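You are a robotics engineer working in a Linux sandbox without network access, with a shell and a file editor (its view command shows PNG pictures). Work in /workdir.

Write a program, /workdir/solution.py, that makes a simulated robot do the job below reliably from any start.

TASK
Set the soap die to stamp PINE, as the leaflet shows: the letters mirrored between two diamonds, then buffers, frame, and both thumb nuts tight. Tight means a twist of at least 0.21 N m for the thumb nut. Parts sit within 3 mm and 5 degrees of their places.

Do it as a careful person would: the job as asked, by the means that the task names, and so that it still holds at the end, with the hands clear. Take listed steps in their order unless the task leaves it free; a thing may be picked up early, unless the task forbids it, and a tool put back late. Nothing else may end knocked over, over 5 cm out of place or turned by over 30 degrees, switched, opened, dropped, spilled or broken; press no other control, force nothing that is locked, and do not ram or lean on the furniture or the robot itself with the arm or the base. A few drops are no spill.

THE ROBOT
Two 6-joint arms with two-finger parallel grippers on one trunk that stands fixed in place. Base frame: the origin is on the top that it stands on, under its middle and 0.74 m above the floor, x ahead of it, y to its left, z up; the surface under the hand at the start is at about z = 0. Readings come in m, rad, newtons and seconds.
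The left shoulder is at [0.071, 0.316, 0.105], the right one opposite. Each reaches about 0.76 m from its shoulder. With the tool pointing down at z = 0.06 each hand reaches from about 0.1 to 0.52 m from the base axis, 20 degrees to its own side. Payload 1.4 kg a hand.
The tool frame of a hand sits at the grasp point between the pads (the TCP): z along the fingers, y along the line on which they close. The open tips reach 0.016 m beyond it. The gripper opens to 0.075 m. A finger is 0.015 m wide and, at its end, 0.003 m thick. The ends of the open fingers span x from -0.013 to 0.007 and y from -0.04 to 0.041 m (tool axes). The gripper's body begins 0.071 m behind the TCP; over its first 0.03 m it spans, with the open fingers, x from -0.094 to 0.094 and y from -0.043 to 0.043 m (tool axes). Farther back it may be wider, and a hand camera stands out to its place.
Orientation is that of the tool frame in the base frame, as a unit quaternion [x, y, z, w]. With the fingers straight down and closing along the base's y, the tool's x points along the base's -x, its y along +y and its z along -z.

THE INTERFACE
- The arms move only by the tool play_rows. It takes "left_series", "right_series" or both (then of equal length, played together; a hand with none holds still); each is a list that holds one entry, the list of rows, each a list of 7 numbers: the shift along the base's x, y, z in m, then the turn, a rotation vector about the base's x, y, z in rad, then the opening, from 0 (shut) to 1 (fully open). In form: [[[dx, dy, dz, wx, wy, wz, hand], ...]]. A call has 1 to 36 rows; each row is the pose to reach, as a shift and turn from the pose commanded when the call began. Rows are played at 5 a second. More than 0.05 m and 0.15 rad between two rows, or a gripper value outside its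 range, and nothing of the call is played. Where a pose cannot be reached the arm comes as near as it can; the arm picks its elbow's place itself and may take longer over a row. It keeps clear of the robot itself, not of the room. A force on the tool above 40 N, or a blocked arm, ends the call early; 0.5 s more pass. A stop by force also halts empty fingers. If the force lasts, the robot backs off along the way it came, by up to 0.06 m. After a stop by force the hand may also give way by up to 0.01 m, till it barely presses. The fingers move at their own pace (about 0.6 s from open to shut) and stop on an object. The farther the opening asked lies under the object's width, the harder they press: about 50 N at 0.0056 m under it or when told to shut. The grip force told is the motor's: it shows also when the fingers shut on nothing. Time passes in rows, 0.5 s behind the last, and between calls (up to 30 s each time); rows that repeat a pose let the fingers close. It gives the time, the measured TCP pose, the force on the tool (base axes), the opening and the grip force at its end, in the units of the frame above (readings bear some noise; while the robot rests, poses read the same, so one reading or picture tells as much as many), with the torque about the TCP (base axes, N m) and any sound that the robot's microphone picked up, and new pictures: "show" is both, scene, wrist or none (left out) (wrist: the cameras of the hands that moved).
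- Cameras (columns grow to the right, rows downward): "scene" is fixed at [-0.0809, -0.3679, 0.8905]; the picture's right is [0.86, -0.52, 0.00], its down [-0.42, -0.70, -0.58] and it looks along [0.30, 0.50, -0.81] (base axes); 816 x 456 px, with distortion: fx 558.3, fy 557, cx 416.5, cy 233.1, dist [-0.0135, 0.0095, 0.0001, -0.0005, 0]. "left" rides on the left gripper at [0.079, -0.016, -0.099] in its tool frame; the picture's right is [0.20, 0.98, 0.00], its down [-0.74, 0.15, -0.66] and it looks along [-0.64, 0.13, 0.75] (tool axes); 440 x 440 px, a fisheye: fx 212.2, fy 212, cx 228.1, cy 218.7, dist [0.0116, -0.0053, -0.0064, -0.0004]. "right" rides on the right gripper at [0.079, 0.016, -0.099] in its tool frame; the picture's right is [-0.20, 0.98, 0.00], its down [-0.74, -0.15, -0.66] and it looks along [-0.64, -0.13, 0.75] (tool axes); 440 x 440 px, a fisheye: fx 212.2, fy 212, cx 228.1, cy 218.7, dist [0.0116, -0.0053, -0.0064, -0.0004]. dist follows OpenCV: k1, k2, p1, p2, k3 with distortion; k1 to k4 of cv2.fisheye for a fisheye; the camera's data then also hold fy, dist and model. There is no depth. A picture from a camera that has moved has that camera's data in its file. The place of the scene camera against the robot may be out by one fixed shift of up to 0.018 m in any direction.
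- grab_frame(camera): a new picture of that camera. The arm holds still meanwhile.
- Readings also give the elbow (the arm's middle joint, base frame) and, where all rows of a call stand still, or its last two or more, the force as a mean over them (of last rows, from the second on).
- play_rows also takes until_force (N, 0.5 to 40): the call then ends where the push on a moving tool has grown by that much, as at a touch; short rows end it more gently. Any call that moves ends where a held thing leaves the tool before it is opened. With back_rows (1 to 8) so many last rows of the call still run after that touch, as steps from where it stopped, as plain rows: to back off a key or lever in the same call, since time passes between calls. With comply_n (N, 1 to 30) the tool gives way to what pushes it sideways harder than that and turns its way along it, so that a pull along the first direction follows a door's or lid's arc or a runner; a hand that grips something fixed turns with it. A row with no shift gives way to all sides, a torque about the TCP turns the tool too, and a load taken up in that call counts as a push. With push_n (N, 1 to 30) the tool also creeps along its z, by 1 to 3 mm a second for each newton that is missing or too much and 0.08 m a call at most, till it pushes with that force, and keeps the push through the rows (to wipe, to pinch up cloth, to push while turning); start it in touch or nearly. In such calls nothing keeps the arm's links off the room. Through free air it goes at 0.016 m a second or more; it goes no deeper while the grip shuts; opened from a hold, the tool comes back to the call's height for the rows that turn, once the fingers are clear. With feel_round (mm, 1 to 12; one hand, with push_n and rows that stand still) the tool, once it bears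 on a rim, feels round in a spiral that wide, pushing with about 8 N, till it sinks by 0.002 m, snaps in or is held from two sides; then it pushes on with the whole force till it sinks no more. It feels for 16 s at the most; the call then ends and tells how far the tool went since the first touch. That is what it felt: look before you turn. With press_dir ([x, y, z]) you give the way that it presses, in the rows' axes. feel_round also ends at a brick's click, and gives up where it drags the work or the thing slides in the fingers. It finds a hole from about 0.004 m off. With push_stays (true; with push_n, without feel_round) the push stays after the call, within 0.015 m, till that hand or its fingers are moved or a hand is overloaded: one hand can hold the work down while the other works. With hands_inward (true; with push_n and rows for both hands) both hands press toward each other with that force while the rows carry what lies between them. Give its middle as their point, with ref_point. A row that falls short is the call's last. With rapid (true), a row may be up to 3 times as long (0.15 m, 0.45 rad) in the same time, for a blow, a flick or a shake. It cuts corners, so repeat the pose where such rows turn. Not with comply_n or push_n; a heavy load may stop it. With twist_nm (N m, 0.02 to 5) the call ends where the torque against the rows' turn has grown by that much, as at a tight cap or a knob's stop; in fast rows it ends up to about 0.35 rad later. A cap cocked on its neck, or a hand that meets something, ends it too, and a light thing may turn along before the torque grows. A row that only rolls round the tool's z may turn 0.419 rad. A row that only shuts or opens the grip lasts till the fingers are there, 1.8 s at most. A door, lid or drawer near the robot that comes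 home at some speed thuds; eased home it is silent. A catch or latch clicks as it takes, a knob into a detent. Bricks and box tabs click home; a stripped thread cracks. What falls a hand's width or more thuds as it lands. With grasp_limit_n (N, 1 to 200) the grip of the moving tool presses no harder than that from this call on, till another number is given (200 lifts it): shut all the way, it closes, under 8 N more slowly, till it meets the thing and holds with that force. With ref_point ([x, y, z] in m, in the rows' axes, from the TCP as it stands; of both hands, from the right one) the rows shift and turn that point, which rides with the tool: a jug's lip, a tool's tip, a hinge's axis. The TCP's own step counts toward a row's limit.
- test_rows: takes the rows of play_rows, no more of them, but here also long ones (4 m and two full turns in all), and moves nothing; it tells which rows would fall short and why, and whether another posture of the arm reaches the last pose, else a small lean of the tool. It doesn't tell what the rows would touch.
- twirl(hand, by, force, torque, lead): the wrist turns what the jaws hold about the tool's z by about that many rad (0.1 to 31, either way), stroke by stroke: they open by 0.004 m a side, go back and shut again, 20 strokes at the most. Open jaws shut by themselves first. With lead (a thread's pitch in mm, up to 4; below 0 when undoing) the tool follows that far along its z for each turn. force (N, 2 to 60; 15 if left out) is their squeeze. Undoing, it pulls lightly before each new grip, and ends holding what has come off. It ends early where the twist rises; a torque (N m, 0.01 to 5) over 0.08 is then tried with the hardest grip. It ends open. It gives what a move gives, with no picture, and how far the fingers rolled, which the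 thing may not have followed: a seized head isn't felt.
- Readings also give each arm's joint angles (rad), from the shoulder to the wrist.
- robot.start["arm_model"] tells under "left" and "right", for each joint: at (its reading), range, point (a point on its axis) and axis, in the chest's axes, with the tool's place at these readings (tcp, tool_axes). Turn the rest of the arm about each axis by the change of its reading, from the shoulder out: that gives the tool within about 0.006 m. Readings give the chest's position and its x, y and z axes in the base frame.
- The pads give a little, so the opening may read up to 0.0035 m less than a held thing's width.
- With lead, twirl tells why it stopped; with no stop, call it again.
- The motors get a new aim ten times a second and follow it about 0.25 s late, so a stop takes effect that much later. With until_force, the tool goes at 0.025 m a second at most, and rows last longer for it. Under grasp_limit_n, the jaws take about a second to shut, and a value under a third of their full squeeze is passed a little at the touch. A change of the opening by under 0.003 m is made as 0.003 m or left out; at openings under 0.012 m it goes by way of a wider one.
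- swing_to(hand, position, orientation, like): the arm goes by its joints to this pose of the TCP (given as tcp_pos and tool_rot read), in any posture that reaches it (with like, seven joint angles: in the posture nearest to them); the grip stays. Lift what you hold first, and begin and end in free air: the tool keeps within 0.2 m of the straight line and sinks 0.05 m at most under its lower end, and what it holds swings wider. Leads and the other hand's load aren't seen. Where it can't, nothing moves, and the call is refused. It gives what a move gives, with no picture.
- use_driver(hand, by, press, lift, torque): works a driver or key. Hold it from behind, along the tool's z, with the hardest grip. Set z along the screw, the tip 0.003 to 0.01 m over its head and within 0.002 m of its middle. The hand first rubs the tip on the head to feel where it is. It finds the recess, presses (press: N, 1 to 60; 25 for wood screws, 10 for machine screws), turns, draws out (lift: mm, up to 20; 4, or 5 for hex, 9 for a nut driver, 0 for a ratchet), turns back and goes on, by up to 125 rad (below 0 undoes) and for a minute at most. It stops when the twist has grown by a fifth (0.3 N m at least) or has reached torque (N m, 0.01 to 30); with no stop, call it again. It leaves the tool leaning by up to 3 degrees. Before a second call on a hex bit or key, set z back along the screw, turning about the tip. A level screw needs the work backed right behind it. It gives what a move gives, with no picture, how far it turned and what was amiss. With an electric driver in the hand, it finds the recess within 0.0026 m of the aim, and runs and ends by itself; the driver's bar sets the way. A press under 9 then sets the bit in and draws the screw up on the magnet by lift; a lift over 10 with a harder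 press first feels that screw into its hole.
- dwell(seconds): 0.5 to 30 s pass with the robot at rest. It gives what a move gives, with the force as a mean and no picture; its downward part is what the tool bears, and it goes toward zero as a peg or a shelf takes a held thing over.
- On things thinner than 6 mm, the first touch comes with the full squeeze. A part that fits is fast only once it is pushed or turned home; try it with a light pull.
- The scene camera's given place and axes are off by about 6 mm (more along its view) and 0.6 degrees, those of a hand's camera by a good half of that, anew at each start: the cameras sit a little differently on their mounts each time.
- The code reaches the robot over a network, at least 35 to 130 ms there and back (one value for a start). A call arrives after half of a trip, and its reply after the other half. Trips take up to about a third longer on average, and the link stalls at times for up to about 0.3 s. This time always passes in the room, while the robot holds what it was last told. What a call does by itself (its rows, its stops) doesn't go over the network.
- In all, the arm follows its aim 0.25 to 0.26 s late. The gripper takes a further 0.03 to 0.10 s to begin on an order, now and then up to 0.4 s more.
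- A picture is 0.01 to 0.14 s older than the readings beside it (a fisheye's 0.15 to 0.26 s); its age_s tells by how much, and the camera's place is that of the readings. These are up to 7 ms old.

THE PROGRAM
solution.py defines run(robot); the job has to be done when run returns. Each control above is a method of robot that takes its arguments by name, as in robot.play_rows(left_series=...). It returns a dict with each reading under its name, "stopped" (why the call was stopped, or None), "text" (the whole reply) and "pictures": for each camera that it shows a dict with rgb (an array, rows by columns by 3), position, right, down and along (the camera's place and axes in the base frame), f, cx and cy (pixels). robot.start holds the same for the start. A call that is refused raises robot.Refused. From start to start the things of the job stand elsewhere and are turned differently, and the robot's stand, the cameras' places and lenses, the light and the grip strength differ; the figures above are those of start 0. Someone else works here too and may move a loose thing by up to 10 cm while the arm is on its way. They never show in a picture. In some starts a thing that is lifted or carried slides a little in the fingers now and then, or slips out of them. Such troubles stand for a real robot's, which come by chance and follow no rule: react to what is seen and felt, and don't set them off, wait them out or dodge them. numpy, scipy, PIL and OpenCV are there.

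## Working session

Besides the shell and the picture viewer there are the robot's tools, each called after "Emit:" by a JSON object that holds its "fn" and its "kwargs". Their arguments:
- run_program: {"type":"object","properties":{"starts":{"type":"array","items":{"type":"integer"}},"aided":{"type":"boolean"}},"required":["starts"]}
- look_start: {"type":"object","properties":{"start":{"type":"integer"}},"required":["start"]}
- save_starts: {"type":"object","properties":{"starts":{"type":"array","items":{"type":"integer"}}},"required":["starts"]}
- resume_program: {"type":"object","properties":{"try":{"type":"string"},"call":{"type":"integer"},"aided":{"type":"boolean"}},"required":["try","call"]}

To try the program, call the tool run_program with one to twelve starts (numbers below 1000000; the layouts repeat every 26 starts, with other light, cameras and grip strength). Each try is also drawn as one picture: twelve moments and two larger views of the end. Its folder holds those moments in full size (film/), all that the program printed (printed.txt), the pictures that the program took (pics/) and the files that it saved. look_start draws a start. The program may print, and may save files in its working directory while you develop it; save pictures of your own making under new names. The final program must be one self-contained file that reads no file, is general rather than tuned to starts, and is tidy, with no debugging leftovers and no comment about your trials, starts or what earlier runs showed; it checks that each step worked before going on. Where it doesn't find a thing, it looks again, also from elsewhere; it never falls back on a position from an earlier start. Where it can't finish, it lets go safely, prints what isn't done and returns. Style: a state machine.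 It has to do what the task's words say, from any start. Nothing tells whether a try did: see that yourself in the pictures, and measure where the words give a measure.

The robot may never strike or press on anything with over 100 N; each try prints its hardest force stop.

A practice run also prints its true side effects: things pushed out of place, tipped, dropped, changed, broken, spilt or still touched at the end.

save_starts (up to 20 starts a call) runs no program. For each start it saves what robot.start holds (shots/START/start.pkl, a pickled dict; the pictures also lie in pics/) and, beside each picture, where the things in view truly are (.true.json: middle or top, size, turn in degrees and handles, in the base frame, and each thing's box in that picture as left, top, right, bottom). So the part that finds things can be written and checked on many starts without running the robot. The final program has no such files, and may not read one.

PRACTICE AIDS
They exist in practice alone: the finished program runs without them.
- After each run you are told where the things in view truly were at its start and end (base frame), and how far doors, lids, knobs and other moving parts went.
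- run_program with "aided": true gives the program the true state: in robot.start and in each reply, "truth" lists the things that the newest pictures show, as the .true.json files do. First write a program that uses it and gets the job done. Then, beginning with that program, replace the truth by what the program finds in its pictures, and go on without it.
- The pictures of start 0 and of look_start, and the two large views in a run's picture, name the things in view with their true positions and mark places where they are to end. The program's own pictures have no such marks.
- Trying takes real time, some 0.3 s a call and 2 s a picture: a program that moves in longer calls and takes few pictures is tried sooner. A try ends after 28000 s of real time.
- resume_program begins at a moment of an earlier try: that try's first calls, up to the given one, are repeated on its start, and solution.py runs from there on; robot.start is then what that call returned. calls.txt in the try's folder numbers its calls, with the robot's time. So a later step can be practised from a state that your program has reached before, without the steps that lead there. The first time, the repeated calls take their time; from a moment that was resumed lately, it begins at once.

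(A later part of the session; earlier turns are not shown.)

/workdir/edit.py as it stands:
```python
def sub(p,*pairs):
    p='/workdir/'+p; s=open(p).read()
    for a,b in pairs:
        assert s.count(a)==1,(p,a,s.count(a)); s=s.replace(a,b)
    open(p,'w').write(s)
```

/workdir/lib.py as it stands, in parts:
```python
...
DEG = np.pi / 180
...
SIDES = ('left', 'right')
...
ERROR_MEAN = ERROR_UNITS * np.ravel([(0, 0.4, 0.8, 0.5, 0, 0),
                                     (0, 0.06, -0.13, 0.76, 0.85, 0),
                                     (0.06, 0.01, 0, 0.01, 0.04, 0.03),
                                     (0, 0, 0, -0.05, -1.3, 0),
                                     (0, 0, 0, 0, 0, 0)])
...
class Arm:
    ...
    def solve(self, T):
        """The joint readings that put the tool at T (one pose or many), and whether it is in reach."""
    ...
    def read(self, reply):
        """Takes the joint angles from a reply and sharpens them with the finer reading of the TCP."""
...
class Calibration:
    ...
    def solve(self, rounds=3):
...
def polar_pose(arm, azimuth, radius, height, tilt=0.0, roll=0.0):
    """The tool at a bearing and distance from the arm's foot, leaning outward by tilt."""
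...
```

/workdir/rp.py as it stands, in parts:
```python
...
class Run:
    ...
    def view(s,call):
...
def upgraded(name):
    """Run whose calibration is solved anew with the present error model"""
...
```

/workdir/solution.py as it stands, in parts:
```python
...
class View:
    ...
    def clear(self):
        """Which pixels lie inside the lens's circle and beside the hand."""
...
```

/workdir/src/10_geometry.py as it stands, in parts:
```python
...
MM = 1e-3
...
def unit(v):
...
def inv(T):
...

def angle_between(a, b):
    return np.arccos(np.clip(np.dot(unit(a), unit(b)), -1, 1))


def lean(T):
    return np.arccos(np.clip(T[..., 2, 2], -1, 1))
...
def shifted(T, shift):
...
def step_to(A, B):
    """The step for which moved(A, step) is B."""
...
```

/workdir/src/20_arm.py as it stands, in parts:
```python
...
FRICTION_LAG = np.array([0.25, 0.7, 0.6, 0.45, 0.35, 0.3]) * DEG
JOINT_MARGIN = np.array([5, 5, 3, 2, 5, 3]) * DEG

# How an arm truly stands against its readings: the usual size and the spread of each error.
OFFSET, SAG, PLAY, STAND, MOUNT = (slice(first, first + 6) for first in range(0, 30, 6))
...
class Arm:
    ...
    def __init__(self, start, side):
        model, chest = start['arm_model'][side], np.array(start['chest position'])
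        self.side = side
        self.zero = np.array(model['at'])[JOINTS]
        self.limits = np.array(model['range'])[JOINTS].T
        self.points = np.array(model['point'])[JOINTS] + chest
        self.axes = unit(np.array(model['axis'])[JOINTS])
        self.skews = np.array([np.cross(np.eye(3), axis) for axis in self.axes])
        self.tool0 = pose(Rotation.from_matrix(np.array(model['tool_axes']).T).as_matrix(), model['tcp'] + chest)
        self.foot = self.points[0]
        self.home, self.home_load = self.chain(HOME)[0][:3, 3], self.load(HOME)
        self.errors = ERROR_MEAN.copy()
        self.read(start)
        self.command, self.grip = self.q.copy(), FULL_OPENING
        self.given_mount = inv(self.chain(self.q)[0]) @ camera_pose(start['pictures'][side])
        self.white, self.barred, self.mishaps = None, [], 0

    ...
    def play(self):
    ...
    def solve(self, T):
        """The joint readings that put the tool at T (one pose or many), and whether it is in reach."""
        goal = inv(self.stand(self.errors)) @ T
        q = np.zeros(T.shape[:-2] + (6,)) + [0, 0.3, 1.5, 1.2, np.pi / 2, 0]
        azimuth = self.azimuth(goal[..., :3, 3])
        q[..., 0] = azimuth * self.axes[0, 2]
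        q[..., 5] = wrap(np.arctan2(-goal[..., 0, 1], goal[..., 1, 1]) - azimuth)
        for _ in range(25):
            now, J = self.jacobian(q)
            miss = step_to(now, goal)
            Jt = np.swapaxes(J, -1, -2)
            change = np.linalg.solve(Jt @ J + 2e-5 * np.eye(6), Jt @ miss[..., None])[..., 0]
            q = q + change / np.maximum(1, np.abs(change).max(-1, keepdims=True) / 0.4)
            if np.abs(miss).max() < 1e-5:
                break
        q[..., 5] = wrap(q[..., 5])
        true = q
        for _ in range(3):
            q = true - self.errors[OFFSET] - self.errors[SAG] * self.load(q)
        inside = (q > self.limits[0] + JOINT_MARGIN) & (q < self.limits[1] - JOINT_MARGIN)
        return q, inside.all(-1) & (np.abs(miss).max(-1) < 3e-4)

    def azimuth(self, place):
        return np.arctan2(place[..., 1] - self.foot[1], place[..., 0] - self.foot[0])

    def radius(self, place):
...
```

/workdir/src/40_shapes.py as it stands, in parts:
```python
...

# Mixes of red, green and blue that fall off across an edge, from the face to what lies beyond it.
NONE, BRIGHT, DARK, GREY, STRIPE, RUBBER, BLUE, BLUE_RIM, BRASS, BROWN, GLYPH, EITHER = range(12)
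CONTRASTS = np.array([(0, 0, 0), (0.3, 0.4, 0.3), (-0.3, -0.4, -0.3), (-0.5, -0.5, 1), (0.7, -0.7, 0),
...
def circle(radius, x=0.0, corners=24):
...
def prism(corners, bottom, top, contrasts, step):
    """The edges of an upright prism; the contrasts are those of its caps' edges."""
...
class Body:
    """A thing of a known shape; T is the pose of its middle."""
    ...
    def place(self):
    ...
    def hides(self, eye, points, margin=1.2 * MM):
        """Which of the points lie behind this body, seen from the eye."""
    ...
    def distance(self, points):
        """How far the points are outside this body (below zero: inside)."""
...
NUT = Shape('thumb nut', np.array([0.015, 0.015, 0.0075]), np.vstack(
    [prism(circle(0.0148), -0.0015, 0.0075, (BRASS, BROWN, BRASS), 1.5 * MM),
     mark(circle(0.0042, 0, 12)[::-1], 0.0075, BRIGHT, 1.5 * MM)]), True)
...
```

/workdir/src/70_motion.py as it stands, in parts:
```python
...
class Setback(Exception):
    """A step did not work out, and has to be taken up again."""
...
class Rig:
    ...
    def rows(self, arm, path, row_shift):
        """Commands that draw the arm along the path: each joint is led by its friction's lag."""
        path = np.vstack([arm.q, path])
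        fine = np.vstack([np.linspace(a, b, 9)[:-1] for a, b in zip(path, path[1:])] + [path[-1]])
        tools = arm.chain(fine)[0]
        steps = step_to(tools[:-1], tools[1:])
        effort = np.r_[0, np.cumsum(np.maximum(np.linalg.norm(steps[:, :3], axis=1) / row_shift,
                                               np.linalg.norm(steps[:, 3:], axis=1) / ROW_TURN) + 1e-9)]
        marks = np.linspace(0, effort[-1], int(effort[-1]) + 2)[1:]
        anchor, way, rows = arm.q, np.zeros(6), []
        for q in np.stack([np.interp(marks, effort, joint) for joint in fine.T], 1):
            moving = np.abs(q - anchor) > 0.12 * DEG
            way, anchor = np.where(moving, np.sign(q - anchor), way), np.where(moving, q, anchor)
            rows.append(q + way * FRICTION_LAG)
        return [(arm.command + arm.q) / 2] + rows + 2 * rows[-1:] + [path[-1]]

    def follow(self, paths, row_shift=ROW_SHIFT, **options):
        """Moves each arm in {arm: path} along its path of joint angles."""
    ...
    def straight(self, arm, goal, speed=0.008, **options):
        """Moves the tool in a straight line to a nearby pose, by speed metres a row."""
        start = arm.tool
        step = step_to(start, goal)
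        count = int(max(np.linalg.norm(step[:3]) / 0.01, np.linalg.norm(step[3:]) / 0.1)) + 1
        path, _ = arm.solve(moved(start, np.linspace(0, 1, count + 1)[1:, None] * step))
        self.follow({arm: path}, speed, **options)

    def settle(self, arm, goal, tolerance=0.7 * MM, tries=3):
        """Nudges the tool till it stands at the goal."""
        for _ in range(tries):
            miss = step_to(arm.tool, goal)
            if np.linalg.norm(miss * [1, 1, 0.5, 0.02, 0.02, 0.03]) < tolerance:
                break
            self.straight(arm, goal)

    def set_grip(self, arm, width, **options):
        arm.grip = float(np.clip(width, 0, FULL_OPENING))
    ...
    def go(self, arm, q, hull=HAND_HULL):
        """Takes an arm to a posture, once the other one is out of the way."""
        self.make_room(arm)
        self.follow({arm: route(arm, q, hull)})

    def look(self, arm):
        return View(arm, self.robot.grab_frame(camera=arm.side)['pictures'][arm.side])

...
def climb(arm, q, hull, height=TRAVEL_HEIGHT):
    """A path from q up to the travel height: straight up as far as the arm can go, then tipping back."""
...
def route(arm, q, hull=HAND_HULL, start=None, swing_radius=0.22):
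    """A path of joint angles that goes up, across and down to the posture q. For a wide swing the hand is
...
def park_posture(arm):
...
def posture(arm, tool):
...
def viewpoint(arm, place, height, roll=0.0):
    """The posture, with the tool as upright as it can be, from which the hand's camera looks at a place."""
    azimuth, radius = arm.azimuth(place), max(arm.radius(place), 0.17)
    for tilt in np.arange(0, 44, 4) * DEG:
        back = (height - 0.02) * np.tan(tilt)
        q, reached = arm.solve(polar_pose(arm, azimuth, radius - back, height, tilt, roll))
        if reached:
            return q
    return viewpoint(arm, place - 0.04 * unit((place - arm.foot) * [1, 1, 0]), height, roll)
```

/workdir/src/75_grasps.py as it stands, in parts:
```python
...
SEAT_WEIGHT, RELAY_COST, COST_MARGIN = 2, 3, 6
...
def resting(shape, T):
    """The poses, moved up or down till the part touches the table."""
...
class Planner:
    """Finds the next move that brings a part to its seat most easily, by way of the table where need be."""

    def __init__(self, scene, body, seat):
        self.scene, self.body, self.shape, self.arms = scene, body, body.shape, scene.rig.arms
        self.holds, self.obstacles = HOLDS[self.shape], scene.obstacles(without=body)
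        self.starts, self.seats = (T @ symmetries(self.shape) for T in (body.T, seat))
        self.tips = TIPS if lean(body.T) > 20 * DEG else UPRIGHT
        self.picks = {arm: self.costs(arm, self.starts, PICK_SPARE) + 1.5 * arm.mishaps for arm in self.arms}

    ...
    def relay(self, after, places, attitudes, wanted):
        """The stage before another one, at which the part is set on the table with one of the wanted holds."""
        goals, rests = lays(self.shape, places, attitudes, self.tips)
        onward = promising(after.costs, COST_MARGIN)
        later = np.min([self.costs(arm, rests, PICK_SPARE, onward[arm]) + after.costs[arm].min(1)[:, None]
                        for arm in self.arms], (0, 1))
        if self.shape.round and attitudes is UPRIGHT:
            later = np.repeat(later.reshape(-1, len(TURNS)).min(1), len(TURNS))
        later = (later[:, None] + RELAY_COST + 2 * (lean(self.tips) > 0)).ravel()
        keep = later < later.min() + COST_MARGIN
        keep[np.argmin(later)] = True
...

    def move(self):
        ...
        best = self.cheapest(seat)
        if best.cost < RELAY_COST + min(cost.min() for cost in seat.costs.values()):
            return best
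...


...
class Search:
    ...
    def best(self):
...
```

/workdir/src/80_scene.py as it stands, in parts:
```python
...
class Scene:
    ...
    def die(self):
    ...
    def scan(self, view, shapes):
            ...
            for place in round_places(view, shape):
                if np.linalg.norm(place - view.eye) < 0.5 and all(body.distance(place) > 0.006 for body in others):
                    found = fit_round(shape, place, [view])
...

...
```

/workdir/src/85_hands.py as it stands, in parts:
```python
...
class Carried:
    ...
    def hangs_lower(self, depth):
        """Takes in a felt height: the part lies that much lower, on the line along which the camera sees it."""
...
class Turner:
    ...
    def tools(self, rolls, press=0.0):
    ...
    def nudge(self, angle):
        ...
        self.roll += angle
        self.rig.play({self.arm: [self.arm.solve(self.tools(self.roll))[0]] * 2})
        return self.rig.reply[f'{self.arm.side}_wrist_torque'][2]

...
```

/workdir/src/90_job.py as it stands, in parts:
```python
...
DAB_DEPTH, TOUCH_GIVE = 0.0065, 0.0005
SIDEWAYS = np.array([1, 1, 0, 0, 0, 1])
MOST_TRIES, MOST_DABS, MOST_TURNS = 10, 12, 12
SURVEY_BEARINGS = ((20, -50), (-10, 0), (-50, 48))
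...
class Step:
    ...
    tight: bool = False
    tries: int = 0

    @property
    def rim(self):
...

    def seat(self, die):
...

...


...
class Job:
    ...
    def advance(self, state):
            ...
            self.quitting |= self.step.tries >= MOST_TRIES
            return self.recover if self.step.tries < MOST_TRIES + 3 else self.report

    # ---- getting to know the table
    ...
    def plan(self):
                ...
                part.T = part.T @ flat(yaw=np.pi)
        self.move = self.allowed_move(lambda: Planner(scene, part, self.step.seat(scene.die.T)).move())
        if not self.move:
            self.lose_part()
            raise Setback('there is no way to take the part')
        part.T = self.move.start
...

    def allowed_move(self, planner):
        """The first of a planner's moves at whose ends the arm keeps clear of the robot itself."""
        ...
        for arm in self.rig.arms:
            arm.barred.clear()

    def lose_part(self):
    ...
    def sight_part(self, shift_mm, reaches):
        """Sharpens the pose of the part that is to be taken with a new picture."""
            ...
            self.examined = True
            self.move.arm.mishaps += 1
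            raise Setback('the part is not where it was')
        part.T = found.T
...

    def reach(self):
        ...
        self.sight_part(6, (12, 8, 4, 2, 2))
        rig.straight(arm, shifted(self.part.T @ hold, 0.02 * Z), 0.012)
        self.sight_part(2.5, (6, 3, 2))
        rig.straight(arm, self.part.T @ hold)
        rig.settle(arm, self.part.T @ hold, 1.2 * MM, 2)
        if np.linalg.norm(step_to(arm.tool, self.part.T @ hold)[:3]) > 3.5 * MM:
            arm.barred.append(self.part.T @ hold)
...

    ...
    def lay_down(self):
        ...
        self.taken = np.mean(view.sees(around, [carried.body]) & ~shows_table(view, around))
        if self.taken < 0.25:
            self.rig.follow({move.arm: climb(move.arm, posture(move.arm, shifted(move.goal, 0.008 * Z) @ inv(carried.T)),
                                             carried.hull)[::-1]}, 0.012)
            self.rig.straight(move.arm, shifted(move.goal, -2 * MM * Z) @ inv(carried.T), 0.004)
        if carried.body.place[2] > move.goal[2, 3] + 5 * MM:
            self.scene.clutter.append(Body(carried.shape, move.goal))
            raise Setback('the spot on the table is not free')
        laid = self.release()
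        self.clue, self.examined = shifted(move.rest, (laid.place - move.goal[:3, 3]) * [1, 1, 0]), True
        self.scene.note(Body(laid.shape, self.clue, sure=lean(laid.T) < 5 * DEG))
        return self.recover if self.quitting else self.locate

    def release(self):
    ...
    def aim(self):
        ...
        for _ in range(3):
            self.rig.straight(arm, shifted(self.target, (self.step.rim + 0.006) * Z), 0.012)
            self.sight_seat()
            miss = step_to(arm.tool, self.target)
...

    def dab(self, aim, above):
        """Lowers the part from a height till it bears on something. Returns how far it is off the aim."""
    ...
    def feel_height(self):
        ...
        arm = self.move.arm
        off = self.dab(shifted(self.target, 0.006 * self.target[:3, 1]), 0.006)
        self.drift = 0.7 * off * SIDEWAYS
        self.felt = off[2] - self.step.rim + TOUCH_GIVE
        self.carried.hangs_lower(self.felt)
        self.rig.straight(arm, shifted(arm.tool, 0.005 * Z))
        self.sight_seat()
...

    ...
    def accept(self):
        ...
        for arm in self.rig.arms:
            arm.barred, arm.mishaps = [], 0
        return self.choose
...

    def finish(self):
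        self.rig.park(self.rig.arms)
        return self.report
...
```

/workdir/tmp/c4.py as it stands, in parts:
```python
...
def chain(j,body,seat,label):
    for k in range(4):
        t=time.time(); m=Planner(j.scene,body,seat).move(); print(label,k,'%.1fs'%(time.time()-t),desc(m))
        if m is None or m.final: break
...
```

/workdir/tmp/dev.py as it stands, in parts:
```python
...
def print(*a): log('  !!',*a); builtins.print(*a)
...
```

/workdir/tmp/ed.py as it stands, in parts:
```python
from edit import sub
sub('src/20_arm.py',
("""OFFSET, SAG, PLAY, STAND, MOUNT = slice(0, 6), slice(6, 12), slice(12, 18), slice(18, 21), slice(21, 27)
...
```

```bash
cd /workdir && for s in 8 0 5; do echo "== $s"; grep -B3 -A3 "do not get round" runs/023_start$s/log.txt | grep -v "^ *held" | cut -c1-170 | tail -12; done; echo == 18; grep -B3 -A5 "not where" runs/023_start18/log.txt | cut -c1-170 | head -24
```

```text
== 8
   dab 1.1 1.8 0.1 0.2 -0.1 -0.0 rim 8 Fz 4.4
196 305s E in pock check 0.84/114 off -0.2 0.7 -0.0 0.3 0.5 0.5 [([270, -261, 26], -90.0, 0)]
198 305s diamond i plan right final cost 0.8 lean -0 x 0 [309,-53,19]->[260,-231,26] j6 -50 -59
  !! diamond in pocket 1: the fingers do not get round the part
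205 316s diamond i reach FAILED 0.82/80 off -1.1 0.8 0.1 0.0 -0.1 0.0
206 318s diamond i recover 
208 318s diamond i plan right final cost 0.7 lean -0 x 0 [177,-17,19]->[260,-231,26] j6 -24 -59
== 0
870 1349s right thu lay_down taken 0.00 [([291, -238, 8], -122.0, 0)]
872 1349s right thu plan right final cost 0.1 lean -0 x 0 [295,-240,8]->[321,45,45] j6 0 -48
  !! right thumb nut: the fingers do not get round the part
879 1358s right thu reach FAILED 0.62/90 off 0.2 0.5 0.1 -0.0 -0.0 -0.3
880 1361s right thu recover 
882 1363s right thu search ['[293,-241,7]']
886 1370s right thu examine [293,-240,8] lean 0 0.80/184 [([291, -238, 8], -122.0, 0)]
888 1370s right thu plan right final cost 0.1 lean -0 x 0 [293,-240,8]->[321,45,45] j6 15 -48
  !! right thumb nut: the fingers do not get round the part
895 1382s right thu reach FAILED 0.66/92 off 0.7 0.6 0.0 -0.1 -0.0 0.6
896 1384s right thu recover 
898 1386s right thu search ['[294,-240,8]']
== 5
  !! frame: the fingers do not get round the part
1686 2376s frame reach FAILED 0.87/336 off -0.0 -0.2 0.1 0.2 -0.2 0.1
1687 2378s frame recover 
1689 2381s frame search ['[176,-117,3]']
--
1785 2535s left thum check 0.69/92 off 0.7 -0.0 5.8 -0.9 0.2 0.0 [([320, 350, 52], -145.0, 0)]
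1790 2548s right thu examine [269,-173,15] lean 0 0.71/184 [([266, -181, 16], 110.0, 0)]
1792 2548s right thu plan right RELAY cost 3.0 lean -0 x 0 [269,-173,15]->[200,80,8] j6 -22 -1
  !! right thumb nut: the fingers do not get round the part
1799 2559s right thu reach FAILED 0.58/90 off -0.0 0.6 0.1 0.0 0.0 -0.6
1800 2562s right thu recover 
1802 2564s right thu search ['[271,-173,13]']
== 18
   dab 0.9 2.1 -0.2 0.4 -0.5 -0.0 rim 8 Fz 3.7
117 210s P in pock check 0.89/106 off 0.9 0.0 -0.0 0.0 -1.0 -0.6 [([320, -189, 26], -90.0, 0)]
119 210s I in pock plan right final cost 3.4 lean 15 x 4 [379,102,19]->[305,-169,26] j6 -34 -56
  !! I in pocket 4: the part is not where it was
121 214s I in pock reach FAILED 0.31/92 off 9.6 0.2 -0.0 -0.0 -0.1 0.8
121 214s I in pock recover 
126 231s I in pock examine [384,112,39] lean 11 0.20/244 [([386, 110, 19], -87.0, 0)]
128 234s I in pock search ['[379,101,19]']
130 234s I in pock plan left RELAY cost 3.6 lean -0 x 0 [379,101,19]->[160,-40,14] j6 -51 -14
```

```bash
cd /workdir && ./py tmp/tr.py 023_start0 875 879 right "nut" | cut -c1-170; ./py tmp/tr.py 023_start8 201 205 right "diamond" | cut -c1-170;  ./py tmp/tr.py 023_start5 1795 1799 right "nut" | cut -c1-170; cat tmp/b7.py | head -40
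```

```text
875 reach play_ tool [ 288.  -235.3   39.1] cmd-act 2.7 -0.6 1.3 0.0 op 0.0503 F [0.4, -0.6, 0.1] [ 291 -238    8] 0 -122.0
876 reach grab_ tool [ 288.  -235.3   39.1] cmd-act 2.7 -0.6 1.3 0.0 op None F None [ 291 -238    8] 0 -122.0
877 reach play_ tool [ 286.7 -235.1   18.3] cmd-act 3.9 -0.4 2.1 0.0 op 0.0503 F [3.0, 1.4, -0.1] [ 291 -238    8] 0 -122.0
878 reach play_ tool [ 287.5 -235.8   18.7] cmd-act 3.2 0.1 1.7 -0.0 op 0.0503 F [2.5, -0.6, -0.4] [ 291 -238    8] 0 -122.0
879 reach play_ tool [ 287.4 -235.4   18.8] cmd-act 3.3 -0.2 1.6 0.0 op 0.0503 F [1.8, -0.6, -0.2] [ 291 -238    8] 0 -122.0
201 reach play_ tool [318.8 -60.1  50.3] cmd-act 2.2 1.9 2.2 0.3  op 0.0505 F [-1.1, -1.5, -0.9] [320 -59  19] 0 -77.0
202 reach grab_ tool [318.8 -60.1  50.3] cmd-act 2.2 1.9 2.2 0.3  op None F None [320 -59  19] 0 -77.0
203 reach play_ tool [319.3 -58.7  31.6] cmd-act 0.7 1.1 1.0 0.2  op 0.0505 F [-1.2, -0.6, 0.3] [320 -59  19] 0 -77.0
204 reach play_ tool [320.  -56.4  33.3] cmd-act -0.2 -1.0 -0.8 - op 0.0505 F [2.4, 1.6, -0.3] [320 -59  19] 0 -77.0
205 reach play_ tool [318.2 -59.6  29.9] cmd-act 1.8 2.1 2.7 0.4  op 0.0505 F [0.1, -0.3, -0.2] [320 -59  19] 0 -77.0
1795 reach play_ tool [ 260.9 -181.4   45.5] cmd-act 4.0 -0.6 2.7 0.2 op 0.0503 F [0.0, -0.4, -0.7] [ 266 -181   16] 0 110.0
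1796 reach grab_ tool [ 260.9 -181.4   45.5] cmd-act 4.0 -0.6 2.7 0.2 op None F None [ 266 -181   16] 0 110.0
1797 reach play_ tool [ 260.3 -180.8   25.8] cmd-act 4.2 -0.8 2.5 0.3 op 0.0503 F [0.2, 1.4, -0.7] [ 266 -181   16] 0 110.0
1798 reach play_ tool [ 261.6 -180.2   28.3] cmd-act 3.0 -1.3 0.1 -0. op 0.0503 F [0.5, 0.9, 1.2] [ 266 -181   16] 0 110.0
1799 reach play_ tool [ 260.4 -181.3   25.8] cmd-act 4.2 -0.2 2.5 0.4 op 0.0503 F [-0.2, 0.3, -0.1] [ 266 -181   16] 0 110.0
import sys
from rp import *
np.set_printoptions(precision=1)
for name in sys.argv[1:]:
    r=Run(name); j=r.j; cal=j.scene.calibration
    for a in j.rig.arms:
        print(name,a.side,'off',a.errors[OFFSET]/DEG,'sag',a.errors[SAG]/DEG,'stand',a.errors[STAND]*[1e3,1/DEG,1/DEG],'mount',S(a.errors[MOUNT]))
        places={b:b.T for _,b,_,_ in cal.sightings[a]}
        m=cal.arm_misses(a,a.errors,places)
        for (v,b,seen,w),mm in zip(cal.sightings[a],m):
            v.update(); print('   ',j.scene.views.index(v),b.shape.name,'d %.2f'%np.linalg.norm(v.eye-b.place),'j6 %4.0f'%(v.q[5]/DEG),S(step_to(b.T,v.camera@seen)),'chi %.1f'%np.sqrt((mm**2).mean()))
```

```bash
cd /workdir && cat tmp/d2.py | head -12; cat > tmp/e8.py <<'EOF'
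from rp import *
# rest error (cmd - act) per joint after each free move, by run/arm
for name in ('023_start0','023_start5','023_start8','023_start2','023_start14','023_start18'):
    r=Run(name)
    for side in SIDES:
        arm=r.arms[side]; R=[]
        for i in range(2,len(r.L)-1):
            e=r.L[i]
            if e[0]=='play_rows' and e[3]['tag'] in('reach','aim') and np.abs(r.L[i+1][3][side]-e[3][side]).max()>1e-4:
                arm.read(e[2]); d=(r.L[i+1][3][side]-arm.q)/DEG; mv=(r.L[i+1][3][side]-e[3][side])/DEG
                if np.abs(d).max()<3: R.append(np.r_[d,np.sign(mv)*(np.abs(mv)>.5)])
        R=np.array(R)
        if len(R)>15:
            f=lambda s:' '.join('%5.2f'%np.median(R[R[:,6+j]==s,j]) if (R[:,6+j]==s).sum()>2 else '  -  ' for j in range(6))
            print(name[9:].ljust(3),side.ljust(5),len(R),'after +:',f(1),'| after -:',f(-1))
EOF
./py tmp/e8.py
```

```text
import sys
from rp import *
r=Run(sys.argv[1]); side=sys.argv[4]; arm=r.arms[side]
for c in range(int(sys.argv[2]),int(sys.argv[3])+1):
    e=r.L[c]; rep=e[2]; nxt=r.L[c+1][3]
    if side+'_joint angles' in rep: arm.read(rep); x=''
    elif side in rep.get('pictures',{}): p=rep['pictures'][side]; arm.read_picture(p); x='age %.2f'%p.get('age_s',-1)
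    else: x='-'
    print(c,e[3]['tag'][:7],e[0][:5],'t',rep.get('time_s'),'q',(arm.q/DEG).round(1),'cmd-q',((nxt[side]-arm.q)/DEG).round(1),(arm.chain(arm.q)[0][:3,3]*1e3).round(),x,rep.get(side+'_ft_force'),[k for k in rep if ' ' in k and 'joint' not in k and 'chest' not in k],rep.get('stopped'))
0   left  42 after +:  0.14 -0.12 -0.20 -0.12 -0.21  0.16 | after -: -0.20 -0.08 -0.18  0.11 -0.09 -0.06
0   right 46 after +: -0.09 -0.01 -0.38   -     -   -0.07 | after -: -0.23  0.02 -0.24  0.05   -    0.01
5   left  52 after +:  0.22 -0.26 -0.02  0.28  0.08  0.10 | after -: -0.10  0.12  0.11  0.00 -0.11 -0.07
5   right 222 after +: -0.26 -0.46  0.00   -    0.28 -0.09 | after -: -0.25 -0.23 -0.29 -0.04   -   -0.51
8   right 59 after +:  0.12  0.01 -0.29  0.05  0.41  0.14 | after -: -0.00  0.03 -0.22  0.11 -0.11 -0.09
2   right 49 after +:  0.08 -0.10 -0.38  0.02   -    0.03 | after -: -0.09  0.19  0.00  0.18 -0.17  0.04
14  right 57 after +:  0.07 -0.07 -0.23  0.06  0.13 -0.03 | after -: -0.15  0.03  0.08  0.03 -0.16 -0.12
18  left  27 after +: -0.02 -0.17 -0.14   -     -    0.18 | after -:   -    0.06   -    0.03 -0.19 -0.20
18  right 40 after +:  0.00 -0.21 -0.02 -0.02  0.05 -0.04 | after -: -0.20   -    0.36 -0.06 -0.23  0.07
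```

```bash
cd /workdir && cat > tmp/e9.py <<'EOF'
from rp import *
import lib
r=upgraded('023_start0'); arm=r.arms['right']; arm.errors=ERROR_MEAN.copy()
for h in (.09,.12,.18):
    for rad in (.12,.14,.17,.2):
        print(h,rad,[''.join('1' if arm.solve(polar_pose(arm,0,rad-(h-.02)*np.tan(t*DEG),h,t*DEG,roll*DEG))[1] else '.' for t in range(0,44,4)) for roll in(-60,-35,0,35,60)], (arm.solve(polar_pose(arm,0,rad,h,0,-35*DEG))[0]/DEG).round())
for t in (0,15,22,30,37,45):
    rs=np.arange(.3,.7,.002); q,ok=arm.solve(np.array([polar_pose(arm,0,x,.03,t*DEG) for x in rs])); q2,ok2=arm.solve(np.array([polar_pose(arm,0,x,.05,t*DEG) for x in rs]))
    print(t,[round(rs[ok&ok2&(q[:,2]>m*DEG)&(q2[:,2]>m*DEG)].max(),3) for m in (5,30,35,38,42)])
EOF
./py tmp/e9.py; tail -12 runs/023_start1/log.txt | cut -c1-150; ./py tmp/d2.py 023_start13 395 425 right | cut -c1-200 | head -24
```

```text
0.09 0.12 ['11111111...', '111111111..', '1111111111.', '111111111..', '11111111...'] [ -9. -26. 132.  74.  90.  26.]
0.09 0.14 ['1111111111.', '1111111111.', '11111111111', '1111111111.', '1111111111.'] [ -8. -21. 129.  72.  90.  27.]
0.09 0.17 ['11111111111', '11111111111', '11111111111', '11111111111', '11111111111'] [ -7. -14. 125.  69.  90.  28.]
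0.09 0.2 ['11111111111', '11111111111', '11111111111', '11111111111', '11111111111'] [ -6.  -7. 119.  68.  90.  29.]
0.12 0.12 ['1111111....', '1111111....', '1111111111.', '1111111....', '1111111....'] [ -9. -25. 125.  80.  90.  26.]
0.12 0.14 ['11111111...', '111111111..', '11111111111', '111111111..', '11111111...'] [ -8. -21. 122.  78.  90.  27.]
0.12 0.17 ['1111111111.', '1111111111.', '11111111111', '1111111111.', '1111111111.'] [ -7. -14. 118.  76.  90.  28.]
0.12 0.2 ['11111111111', '11111111111', '11111111111', '11111111111', '11111111111'] [ -6.  -8. 113.  75.  90.  29.]
0.18 0.12 ['...........', '...........', '...........', '...........', '...........'] [ -9. -23. 110.  93.  90.  26.]
0.18 0.14 ['...........', '...........', '...........', '...........', '...........'] [ -8. -19. 107.  91.  90.  27.]
0.18 0.17 ['....11.....', '...1111....', '..1111111..', '...1111....', '....11.....'] [ -7. -13. 103.  90.  90.  28.]
0.18 0.2 ['..111111...', '.11111111..', '.1111111111', '.11111111..', '..111111...'] [-6. -6. 98. 88. 90. 29.]
0 [np.float64(0.448), np.float64(0.448), np.float64(0.448), np.float64(0.446), np.float64(0.442)]
15 [np.float64(0.522), np.float64(0.516), np.float64(0.512), np.float64(0.51), np.float64(0.504)]
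22 [np.float64(0.554), np.float64(0.548), np.float64(0.544), np.float64(0.54), np.float64(0.536)]
30 [np.float64(0.59), np.float64(0.584), np.float64(0.58), np.float64(0.576), np.float64(0.572)]
37 [np.float64(0.622), np.float64(0.616), np.float64(0.612), np.float64(0.608), np.float64(0.604)]
45 [np.float64(0.656), np.float64(0.65), np.float64(0.646), np.float64(0.644), np.float64(0.64)]
    moments = sum(np.cross(centre - p, -9.81 * mass * Z).T * (np.arange(6) <= last)
                  ~~~~~~~~^^^^^^^^^^^^^^^^^^^^^^^^^^^^^^
    a = moveaxis(a, axisa, -1)
    source = normalize_axis_tuple(source, a.ndim, 'source')
    axis = tuple(normalize_axis_index(ax, ndim, argname) for ax in axis)
                ^^^^^^^^^^^^^^^^^^^^^^^^^^^^^^^^^^^^^^^^^^^^^^^^^^^^^^^^
RecursionError: maximum recursion depth exceeded

real 111 s, cpu 18 s pics 22
395 feel_he play_ t 590.4 q [-30.6  -3.2 108.5  73.1  90.1   1.6] cmd-q [ 0.   0.   0.1 -0.  -0.1 -0.1] [ 250. -411.  120.]  [-0.5, 0.4, 0.0] [] None
396 feel_he grab_ t None q [-30.6  -3.2 108.5  73.1  90.1   1.6] cmd-q [ 0.   0.   0.1 -0.  -0.1 -0.1] [ 250. -411.  120.] - None [] None
397 insert play_ t 592.3 q [-30.6  -3.2 108.5  73.1  90.1   1.6] cmd-q [ 0.   0.   0.1 -0.  -0.1 -0.1] [ 250. -411.  120.]  [0.7, 0.2, -0.5] [] None
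398 insert play_ t 593.9 q [-30.6  -3.2 108.5  73.1  90.1   1.6] cmd-q [ 0.   0.   0.1 -0.  -0.1 -0.1] [ 250. -411.  120.]  [0.8, -0.6, -0.4] [] None
399 insert play_ t 595.5 q [-30.6  -3.2 108.5  73.1  90.1   1.6] cmd-q [ 0.   0.   0.1 -0.  -0.1 -0.1] [ 250. -411.  120.]  [-0.1, -0.5, -0.8] [] None
400 insert play_ t 597.4 q [-30.6  -3.2 108.5  73.1  90.1   1.6] cmd-q [ 0.   0.   0.1 -0.  -0.1 -0.1] [ 250. -411.  120.]  [-0.5, 0.1, -0.1] [] None
401 press_h play_ t 600.0 q [-30.6  -3.2 108.5  73.1  90.1   1.6] cmd-q [ 0.   0.   0.1 -0.  -0.1 -0.1] [ 250. -411.  120.]  [-0.4, 0.1, 0.0] [] None
402 press_h play_ t 601.5 q [-30.6  -3.2 108.5  73.1  90.1   1.6] cmd-q [ 0.   0.   0.1 -0.  -0.1 -0.1] [ 250. -411.  120.]  [0.3, 0.0, 0.1] ['left_mean force', 'right_mean force'] None
403 press_h play_ t 603.7 q [-30.6  -3.2 108.5  73.1  90.1   1.6] cmd-q [ 0.   0.   0.1 -0.  -0.1 -0.1] [ 250. -411.  120.]  [0.8, 1.1, -0.2] [] None
404 check grab_ t None q [-30.6  -3.2 108.5  73.1  90.1   1.6] cmd-q [ 0.   0.   0.1 -0.  -0.1 -0.1] [ 250. -411.  120.] - None [] None
405 examine play_ t 610.7 q [-30.6  -3.2 108.5  73.1  90.1   1.6] cmd-q [ 0.   0.   0.1 -0.  -0.1 -0.1] [ 250. -411.  120.]  [0.6, -0.6, 0.3] [] None
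406 examine grab_ t None q [-30.6  -3.2 108.5  73.1  90.1   1.6] cmd-q [ 0.   0.   0.1 -0.  -0.1 -0.1] [ 250. -411.  120.] - None [] None
407 examine play_ t 614.9 q [-30.6  -3.2 108.5  73.1  90.1   1.6] cmd-q [ 0.   0.   0.1 -0.  -0.1 -0.1] [ 250. -411.  120.]  [-0.5, 0.4, 0.2] [] None
408 examine grab_ t None q [-30.6  -3.2 108.5  73.1  90.1   1.6] cmd-q [ 0.   0.   0.1 -0.  -0.1 -0.1] [ 250. -411.  120.] - None [] None
409 plan test_ t None q [-30.6  -3.2 108.5  73.1  90.1   1.6] cmd-q [ 0.   0.   0.1 -0.  -0.1 -0.1] [ 250. -411.  120.] - None ['every row is in reach'] None
410 plan test_ t None q [-30.6  -3.2 108.5  73.1  90.1   1.6] cmd-q [ 0.   0.   0.1 -0.  -0.1 -0.1] [ 250. -411.  120.] - None ['every row is in reach'] None
411 reach play_ t 618.4 q [-30.6  -3.2 108.5  73.1  90.1   1.6] cmd-q [ 0.   0.   0.1 -0.  -0.1 -0.1] [ 250. -411.  120.]  [0.1, 0.0, 0.1] [] None
412 reach grab_ t None q [-30.6  -3.2 108.5  73.1  90.1   1.6] cmd-q [ 0.   0.   0.1 -0.  -0.1 -0.1] [ 250. -411.  120.] - None [] None
413 reach play_ t 620.5 q [-30.6  -3.2 108.5  73.1  90.1   1.6] cmd-q [ 0.   0.   0.1 -0.  -0.1 -0.1] [ 250. -411.  120.]  [-0.4, 0.9, 1.0] [] None
414 reach grab_ t None q [-30.6  -3.2 108.5  73.1  90.1   1.6] cmd-q [ 0.   0.   0.1 -0.  -0.1 -0.1] [ 250. -411.  120.] - None [] None
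415 reach play_ t 622.5 q [-30.6  -3.2 108.5  73.1  90.1   1.6] cmd-q [ 0.   0.   0.1 -0.  -0.1 -0.1] [ 250. -411.  120.]  [0.1, 0.7, -0.2] [] None
416 reach play_ t 624.1 q [-30.6  -3.2 108.5  73.1  90.1   1.6] cmd-q [ 0.   0.   0.1 -0.  -0.1 -0.1] [ 250. -411.  120.]  [0.2, -0.1, -0.1] [] None
417 grasp grab_ t None q [-30.6  -3.2 108.5  73.1  90.1   1.6] cmd-q [ 0.   0.   0.1 -0.  -0.1 -0.1] [ 250. -411.  120.] - None [] None
418 grasp play_ t 626.9 q [-30.6  -3.2 108.5  73.1  90.1   1.6] cmd-q [ 0.   0.   0.1 -0.  -0.1 -0.1] [ 250. -411.  120.]  [0.5, -0.3, -0.2] ['left_mean force', 'right_mean force'] None
```

```bash
cd /workdir && python3 - <<'EOF'
from edit import sub
sub('src/40_shapes.py',
("[prism(circle(0.0148), -0.0015, 0.0075, (BRASS, BROWN, BRASS), 1.5 * MM),","[prism(circle(0.0148), -0.002, 0.0075, (BRASS, BROWN, EITHER), 1.5 * MM),"),
("# Mixes of red, green and blue that fall off across an edge, from the face to what lies beyond it.\n",
 "# Mixes of red, green and blue that fall off across an edge, from the face to what lies beyond it;\n# the last one may rise as well.\n"))
sub('src/10_geometry.py',
("""def angle_between(a, b):
    return np.arccos(np.clip(np.dot(unit(a), unit(b)), -1, 1))


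""",""))
sub('src/20_arm.py',
("JOINT_MARGIN = np.array([5, 5, 3, 2, 5, 3]) * DEG\n","JOINT_MARGIN = np.array([5, 5, 3, 2, 5, 3]) * DEG\nLEAST_ELBOW_BEND = 38 * DEG\n"),
("self.white, self.barred, self.mishaps = None, [], 0","self.white, self.barred, self.droop = None, [], np.zeros(6)"),
("return q, inside.all(-1) & (np.abs(miss).max(-1) < 3e-4)","return q, inside.all(-1) & (q[..., 2] > LEAST_ELBOW_BEND) & (np.abs(miss).max(-1) < 3e-4)"),
("""    def azimuth(self, place):""","""    def learn_droop(self, q):
        \"\"\"Takes in how far the joints came to rest from a posture that they were sent to through free air.\"\"\"
        self.droop = np.clip(self.droop + 0.3 * np.clip(self.q - q, -FRICTION_LAG, FRICTION_LAG), -FRICTION_LAG, FRICTION_LAG)

    def azimuth(self, place):"""))
sub('src/70_motion.py',
("""            rows.append(q + way * FRICTION_LAG)
        return [(arm.command + arm.q) / 2] + rows + 2 * rows[-1:] + [path[-1]]""",
"""            rows.append(q + way * FRICTION_LAG - arm.droop)
        return [(arm.command + arm.q - arm.droop) / 2] + rows + 2 * rows[-1:] + [path[-1] - arm.droop]"""),
("""        self.follow({arm: path}, speed, **options)

    def settle(self, arm, goal, tolerance=0.7 * MM, tries=3):""","""        self.follow({arm: path}, speed, **options)
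        return path[-1]

    def settle(self, arm, goal, tolerance=0.7 * MM, tries=3, speed=0.008):"""),
("""            self.straight(arm, goal)

""","""            arm.learn_droop(self.straight(arm, goal, speed))

"""),
("""        self.follow({arm: route(arm, q, hull)})

""","""        self.follow({arm: route(arm, q, hull)})
        arm.learn_droop(q)

"""),
("""    azimuth, radius = arm.azimuth(place), max(arm.radius(place), 0.17)
    for tilt in np.arange(0, 44, 4) * DEG:
        back = (height - 0.02) * np.tan(tilt)
        q, reached = arm.solve(polar_pose(arm, azimuth, radius - back, height, tilt, roll))
        if reached:
            return q
    return viewpoint(arm, place - 0.04 * unit((place - arm.foot) * [1, 1, 0]), height, roll)
""","""    for radius in np.r_[np.arange(max(arm.radius(place), 0.17), 0.169, -0.04), 0.21, 0.25]:
        postures, reached = arm.solve(np.array([
            polar_pose(arm, arm.azimuth(place), radius - (height - 0.02) * np.tan(tilt), height, tilt, roll)
            for tilt in np.arange(0, 44, 4) * DEG]))
        if reached.any():
            return postures[np.argmax(reached)]
    return park_posture(arm)
"""))
sub('src/85_hands.py',
("self.rig.play({self.arm: [self.arm.solve(self.tools(self.roll))[0]] * 2})","self.rig.play({self.arm: [self.arm.solve(self.tools(self.roll))[0] - self.arm.droop] * 2})"))
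sub('src/75_grasps.py',
("def __init__(self, scene, body, seat):\n        self.scene, self.body, self.shape, self.arms = scene, body, body.shape, scene.rig.arms\n",
 "def __init__(self, scene, body, seat, relays):\n        self.scene, self.body, self.shape, self.arms = scene, body, body.shape, scene.rig.arms\n        self.relay_cost = RELAY_COST * 2 ** relays\n"),
("PICK_SPARE) + 1.5 * arm.mishaps for arm","PICK_SPARE) for arm"),
("later = (later[:, None] + RELAY_COST + 2","later = (later[:, None] + self.relay_cost + 2"),
("if best.cost < RELAY_COST + min(","if best.cost < self.relay_cost + min("))
sub('src/80_scene.py',
("""                if np.linalg.norm(place - view.eye) < 0.5 and all(body.distance(place) > 0.006 for body in others):""",
"""                if np.linalg.norm(place - view.eye) < 0.5 and not any(body.hides(view.eye, place, 4 * MM) for body in others):"""))
sub('src/90_job.py',
("""    tries: int = 0
""","""    tries: int = 0
    relays: int = 0
"""),
("MOST_TRIES, MOST_DABS, MOST_TURNS = 10, 12, 12","MOST_TRIES, MOST_RELAYS, MOST_DABS, MOST_TURNS = 12, 8, 12, 12"),
("""            return self.recover if self.step.tries < MOST_TRIES + 3 else self.report
""","""            if self.step.tries < MOST_TRIES + 3:
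                return self.recover
            return self.report if state == self.let_go else self.let_go
"""),
("""        self.move = self.allowed_move(lambda: Planner(scene, part, self.step.seat(scene.die.T)).move())
        if not self.move:
            self.lose_part()
""","""        self.move = self.allowed_move(lambda: Planner(scene, part, self.step.seat(scene.die.T), self.step.relays).move())
        if not self.move:
            self.lose_part()
            scene.loose = [body for body in scene.loose if body.sure or np.linalg.norm(body.place - part.place) > 0.1]
"""),
("""            self.move.arm.mishaps += 1
""",""),
("arm.barred, arm.mishaps = [], 0","arm.barred.clear()"),
("""        rig.straight(arm, shifted(self.part.T @ hold, 0.02 * Z), 0.012)
        self.sight_part(2.5, (6, 3, 2))
        rig.straight(arm, self.part.T @ hold)
        rig.settle(arm, self.part.T @ hold, 1.2 * MM, 2)
        if np.linalg.norm(step_to(arm.tool, self.part.T @ hold)[:3]) > 3.5 * MM:""",
"""        rig.settle(arm, shifted(self.part.T @ hold, 0.02 * Z), tries=1, speed=0.012)
        self.sight_part(2.5, (6, 3, 2))
        rig.settle(arm, self.part.T @ hold, 1.2 * MM, 4)
        if np.linalg.norm(step_to(arm.tool, self.part.T @ hold)[:3] * [0.8, 0.8, 1]) > 3.5 * MM:"""),
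("""        if self.taken < 0.25:
            self.rig.follow({move.arm: climb(move.arm, posture(move.arm, shifted(move.goal, 0.008 * Z) @ inv(carried.T)),
                                             carried.hull)[::-1]}, 0.012)
            self.rig.straight(move.arm, shifted(move.goal, -2 * MM * Z) @ inv(carried.T), 0.004)
        if carried.body.place[2] > move.goal[2, 3] + 5 * MM:
            self.scene.clutter.append(Body(carried.shape, move.goal))
            raise Setback('the spot on the table is not free')
        laid = self.release()
""","""        if self.taken > 0.25:
            self.scene.clutter.append(Body(carried.shape, move.goal))
            raise Setback('the spot on the table is not free')
        low = posture(move.arm, shifted(move.goal, 0.008 * Z) @ inv(carried.T))
        self.rig.follow({move.arm: climb(move.arm, low, carried.hull)[::-1]}, 0.012)
        self.rig.straight(move.arm, shifted(move.goal, -2 * MM * Z) @ inv(carried.T), 0.004)
        laid = self.release()
        self.step.relays += 1
"""),
("""        return self.recover if self.quitting else self.locate
""","""        if self.step.relays > MOST_RELAYS:
            raise Setback('the part is not to be had in a good grip')
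        return self.recover if self.quitting else self.locate
"""),
("""            self.rig.straight(arm, shifted(self.target, (self.step.rim + 0.006) * Z), 0.012)
""","""            self.rig.settle(arm, shifted(self.target, (self.step.rim + 0.006) * Z), tries=1, speed=0.012)
"""),
("""        off = self.dab(shifted(self.target, 0.006 * self.target[:3, 1]), 0.006)
        self.drift = 0.7 * off * SIDEWAYS
        self.felt = off[2] - self.step.rim + TOUCH_GIVE
        self.carried.hangs_lower(self.felt)
""","""        aside = 0.007 * self.target[:3, 1] if self.step.shape.round else 0.01 * self.scene.die.T[:3, 1]
        off = self.dab(shifted(self.target, aside), 0.006)
        self.drift = 0.7 * off * SIDEWAYS
        self.felt = off[2] - self.step.rim + TOUCH_GIVE
        if np.linalg.norm(off[:2]) < 4 * MM:
            self.carried.hangs_lower(self.felt)
"""),
("""    def finish(self):
""","""    def let_go(self):
        \"\"\"The last resort: a held part is lowered on to whatever lies under it and left there.\"\"\"
        if self.carried:
            arm, body = self.carried.arm, self.carried.body
            with contextlib.suppress(Stopped):
                self.rig.straight(arm, shifted(arm.tool, resting(body.shape, body.T)[:3, 3] - body.place), 0.004, until_force=8)
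            self.release()
        return self.report

    def finish(self):
"""))
EOF
grep -n "mishaps" src/*.py exp/dev.py; sed -i 's/Planner(j.scene,body,seat)/Planner(j.scene,body,seat,0)/' tmp/c4.py; ./mk.sh exp/dev.py && python3 build.py && ./py -c "
import solution, lib; print('ok')"; cat mk.sh build.py
```

```text
ok
#!/bin/bash
cd /workdir; cat exp/common.py "$@" > tmp/dev.py; python3 build.py tmp/dev.py; python3 -m py_compile solution.py
"""python3 build.py [devfile]: src/*.py -> lib.py; solution.py = lib (+ devfile)"""
import glob,sys
s=''.join(open(f).read() for f in sorted(glob.glob('/workdir/src/*.py')))
open('/workdir/lib.py','w').write(s)
if len(sys.argv)>1:
    open('/workdir/solution.py','w').write(s+('' if sys.argv[1]=='final' else '\n\n'+open(sys.argv[1]).read()))
```

```bash
cd /workdir && python3 - <<'EOF'
from edit import sub
sub('src/90_job.py',
("""        self.drift = 0.7 * off * SIDEWAYS
        self.felt = off[2] - self.step.rim + TOUCH_GIVE
        if np.linalg.norm(off[:2]) < 4 * MM:
            self.carried.hangs_lower(self.felt)
""","""        stayed_aside = np.linalg.norm(off[:2]) < 4 * MM
        self.drift = 0.7 * off * SIDEWAYS * stayed_aside
        self.felt = off[2] - self.step.rim + TOUCH_GIVE
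        if stayed_aside:
            self.carried.hangs_lower(self.felt)
"""))
EOF
./mk.sh exp/dev.py && cp solution.py tmp/sol_024.py
```

```text
(no output)
```

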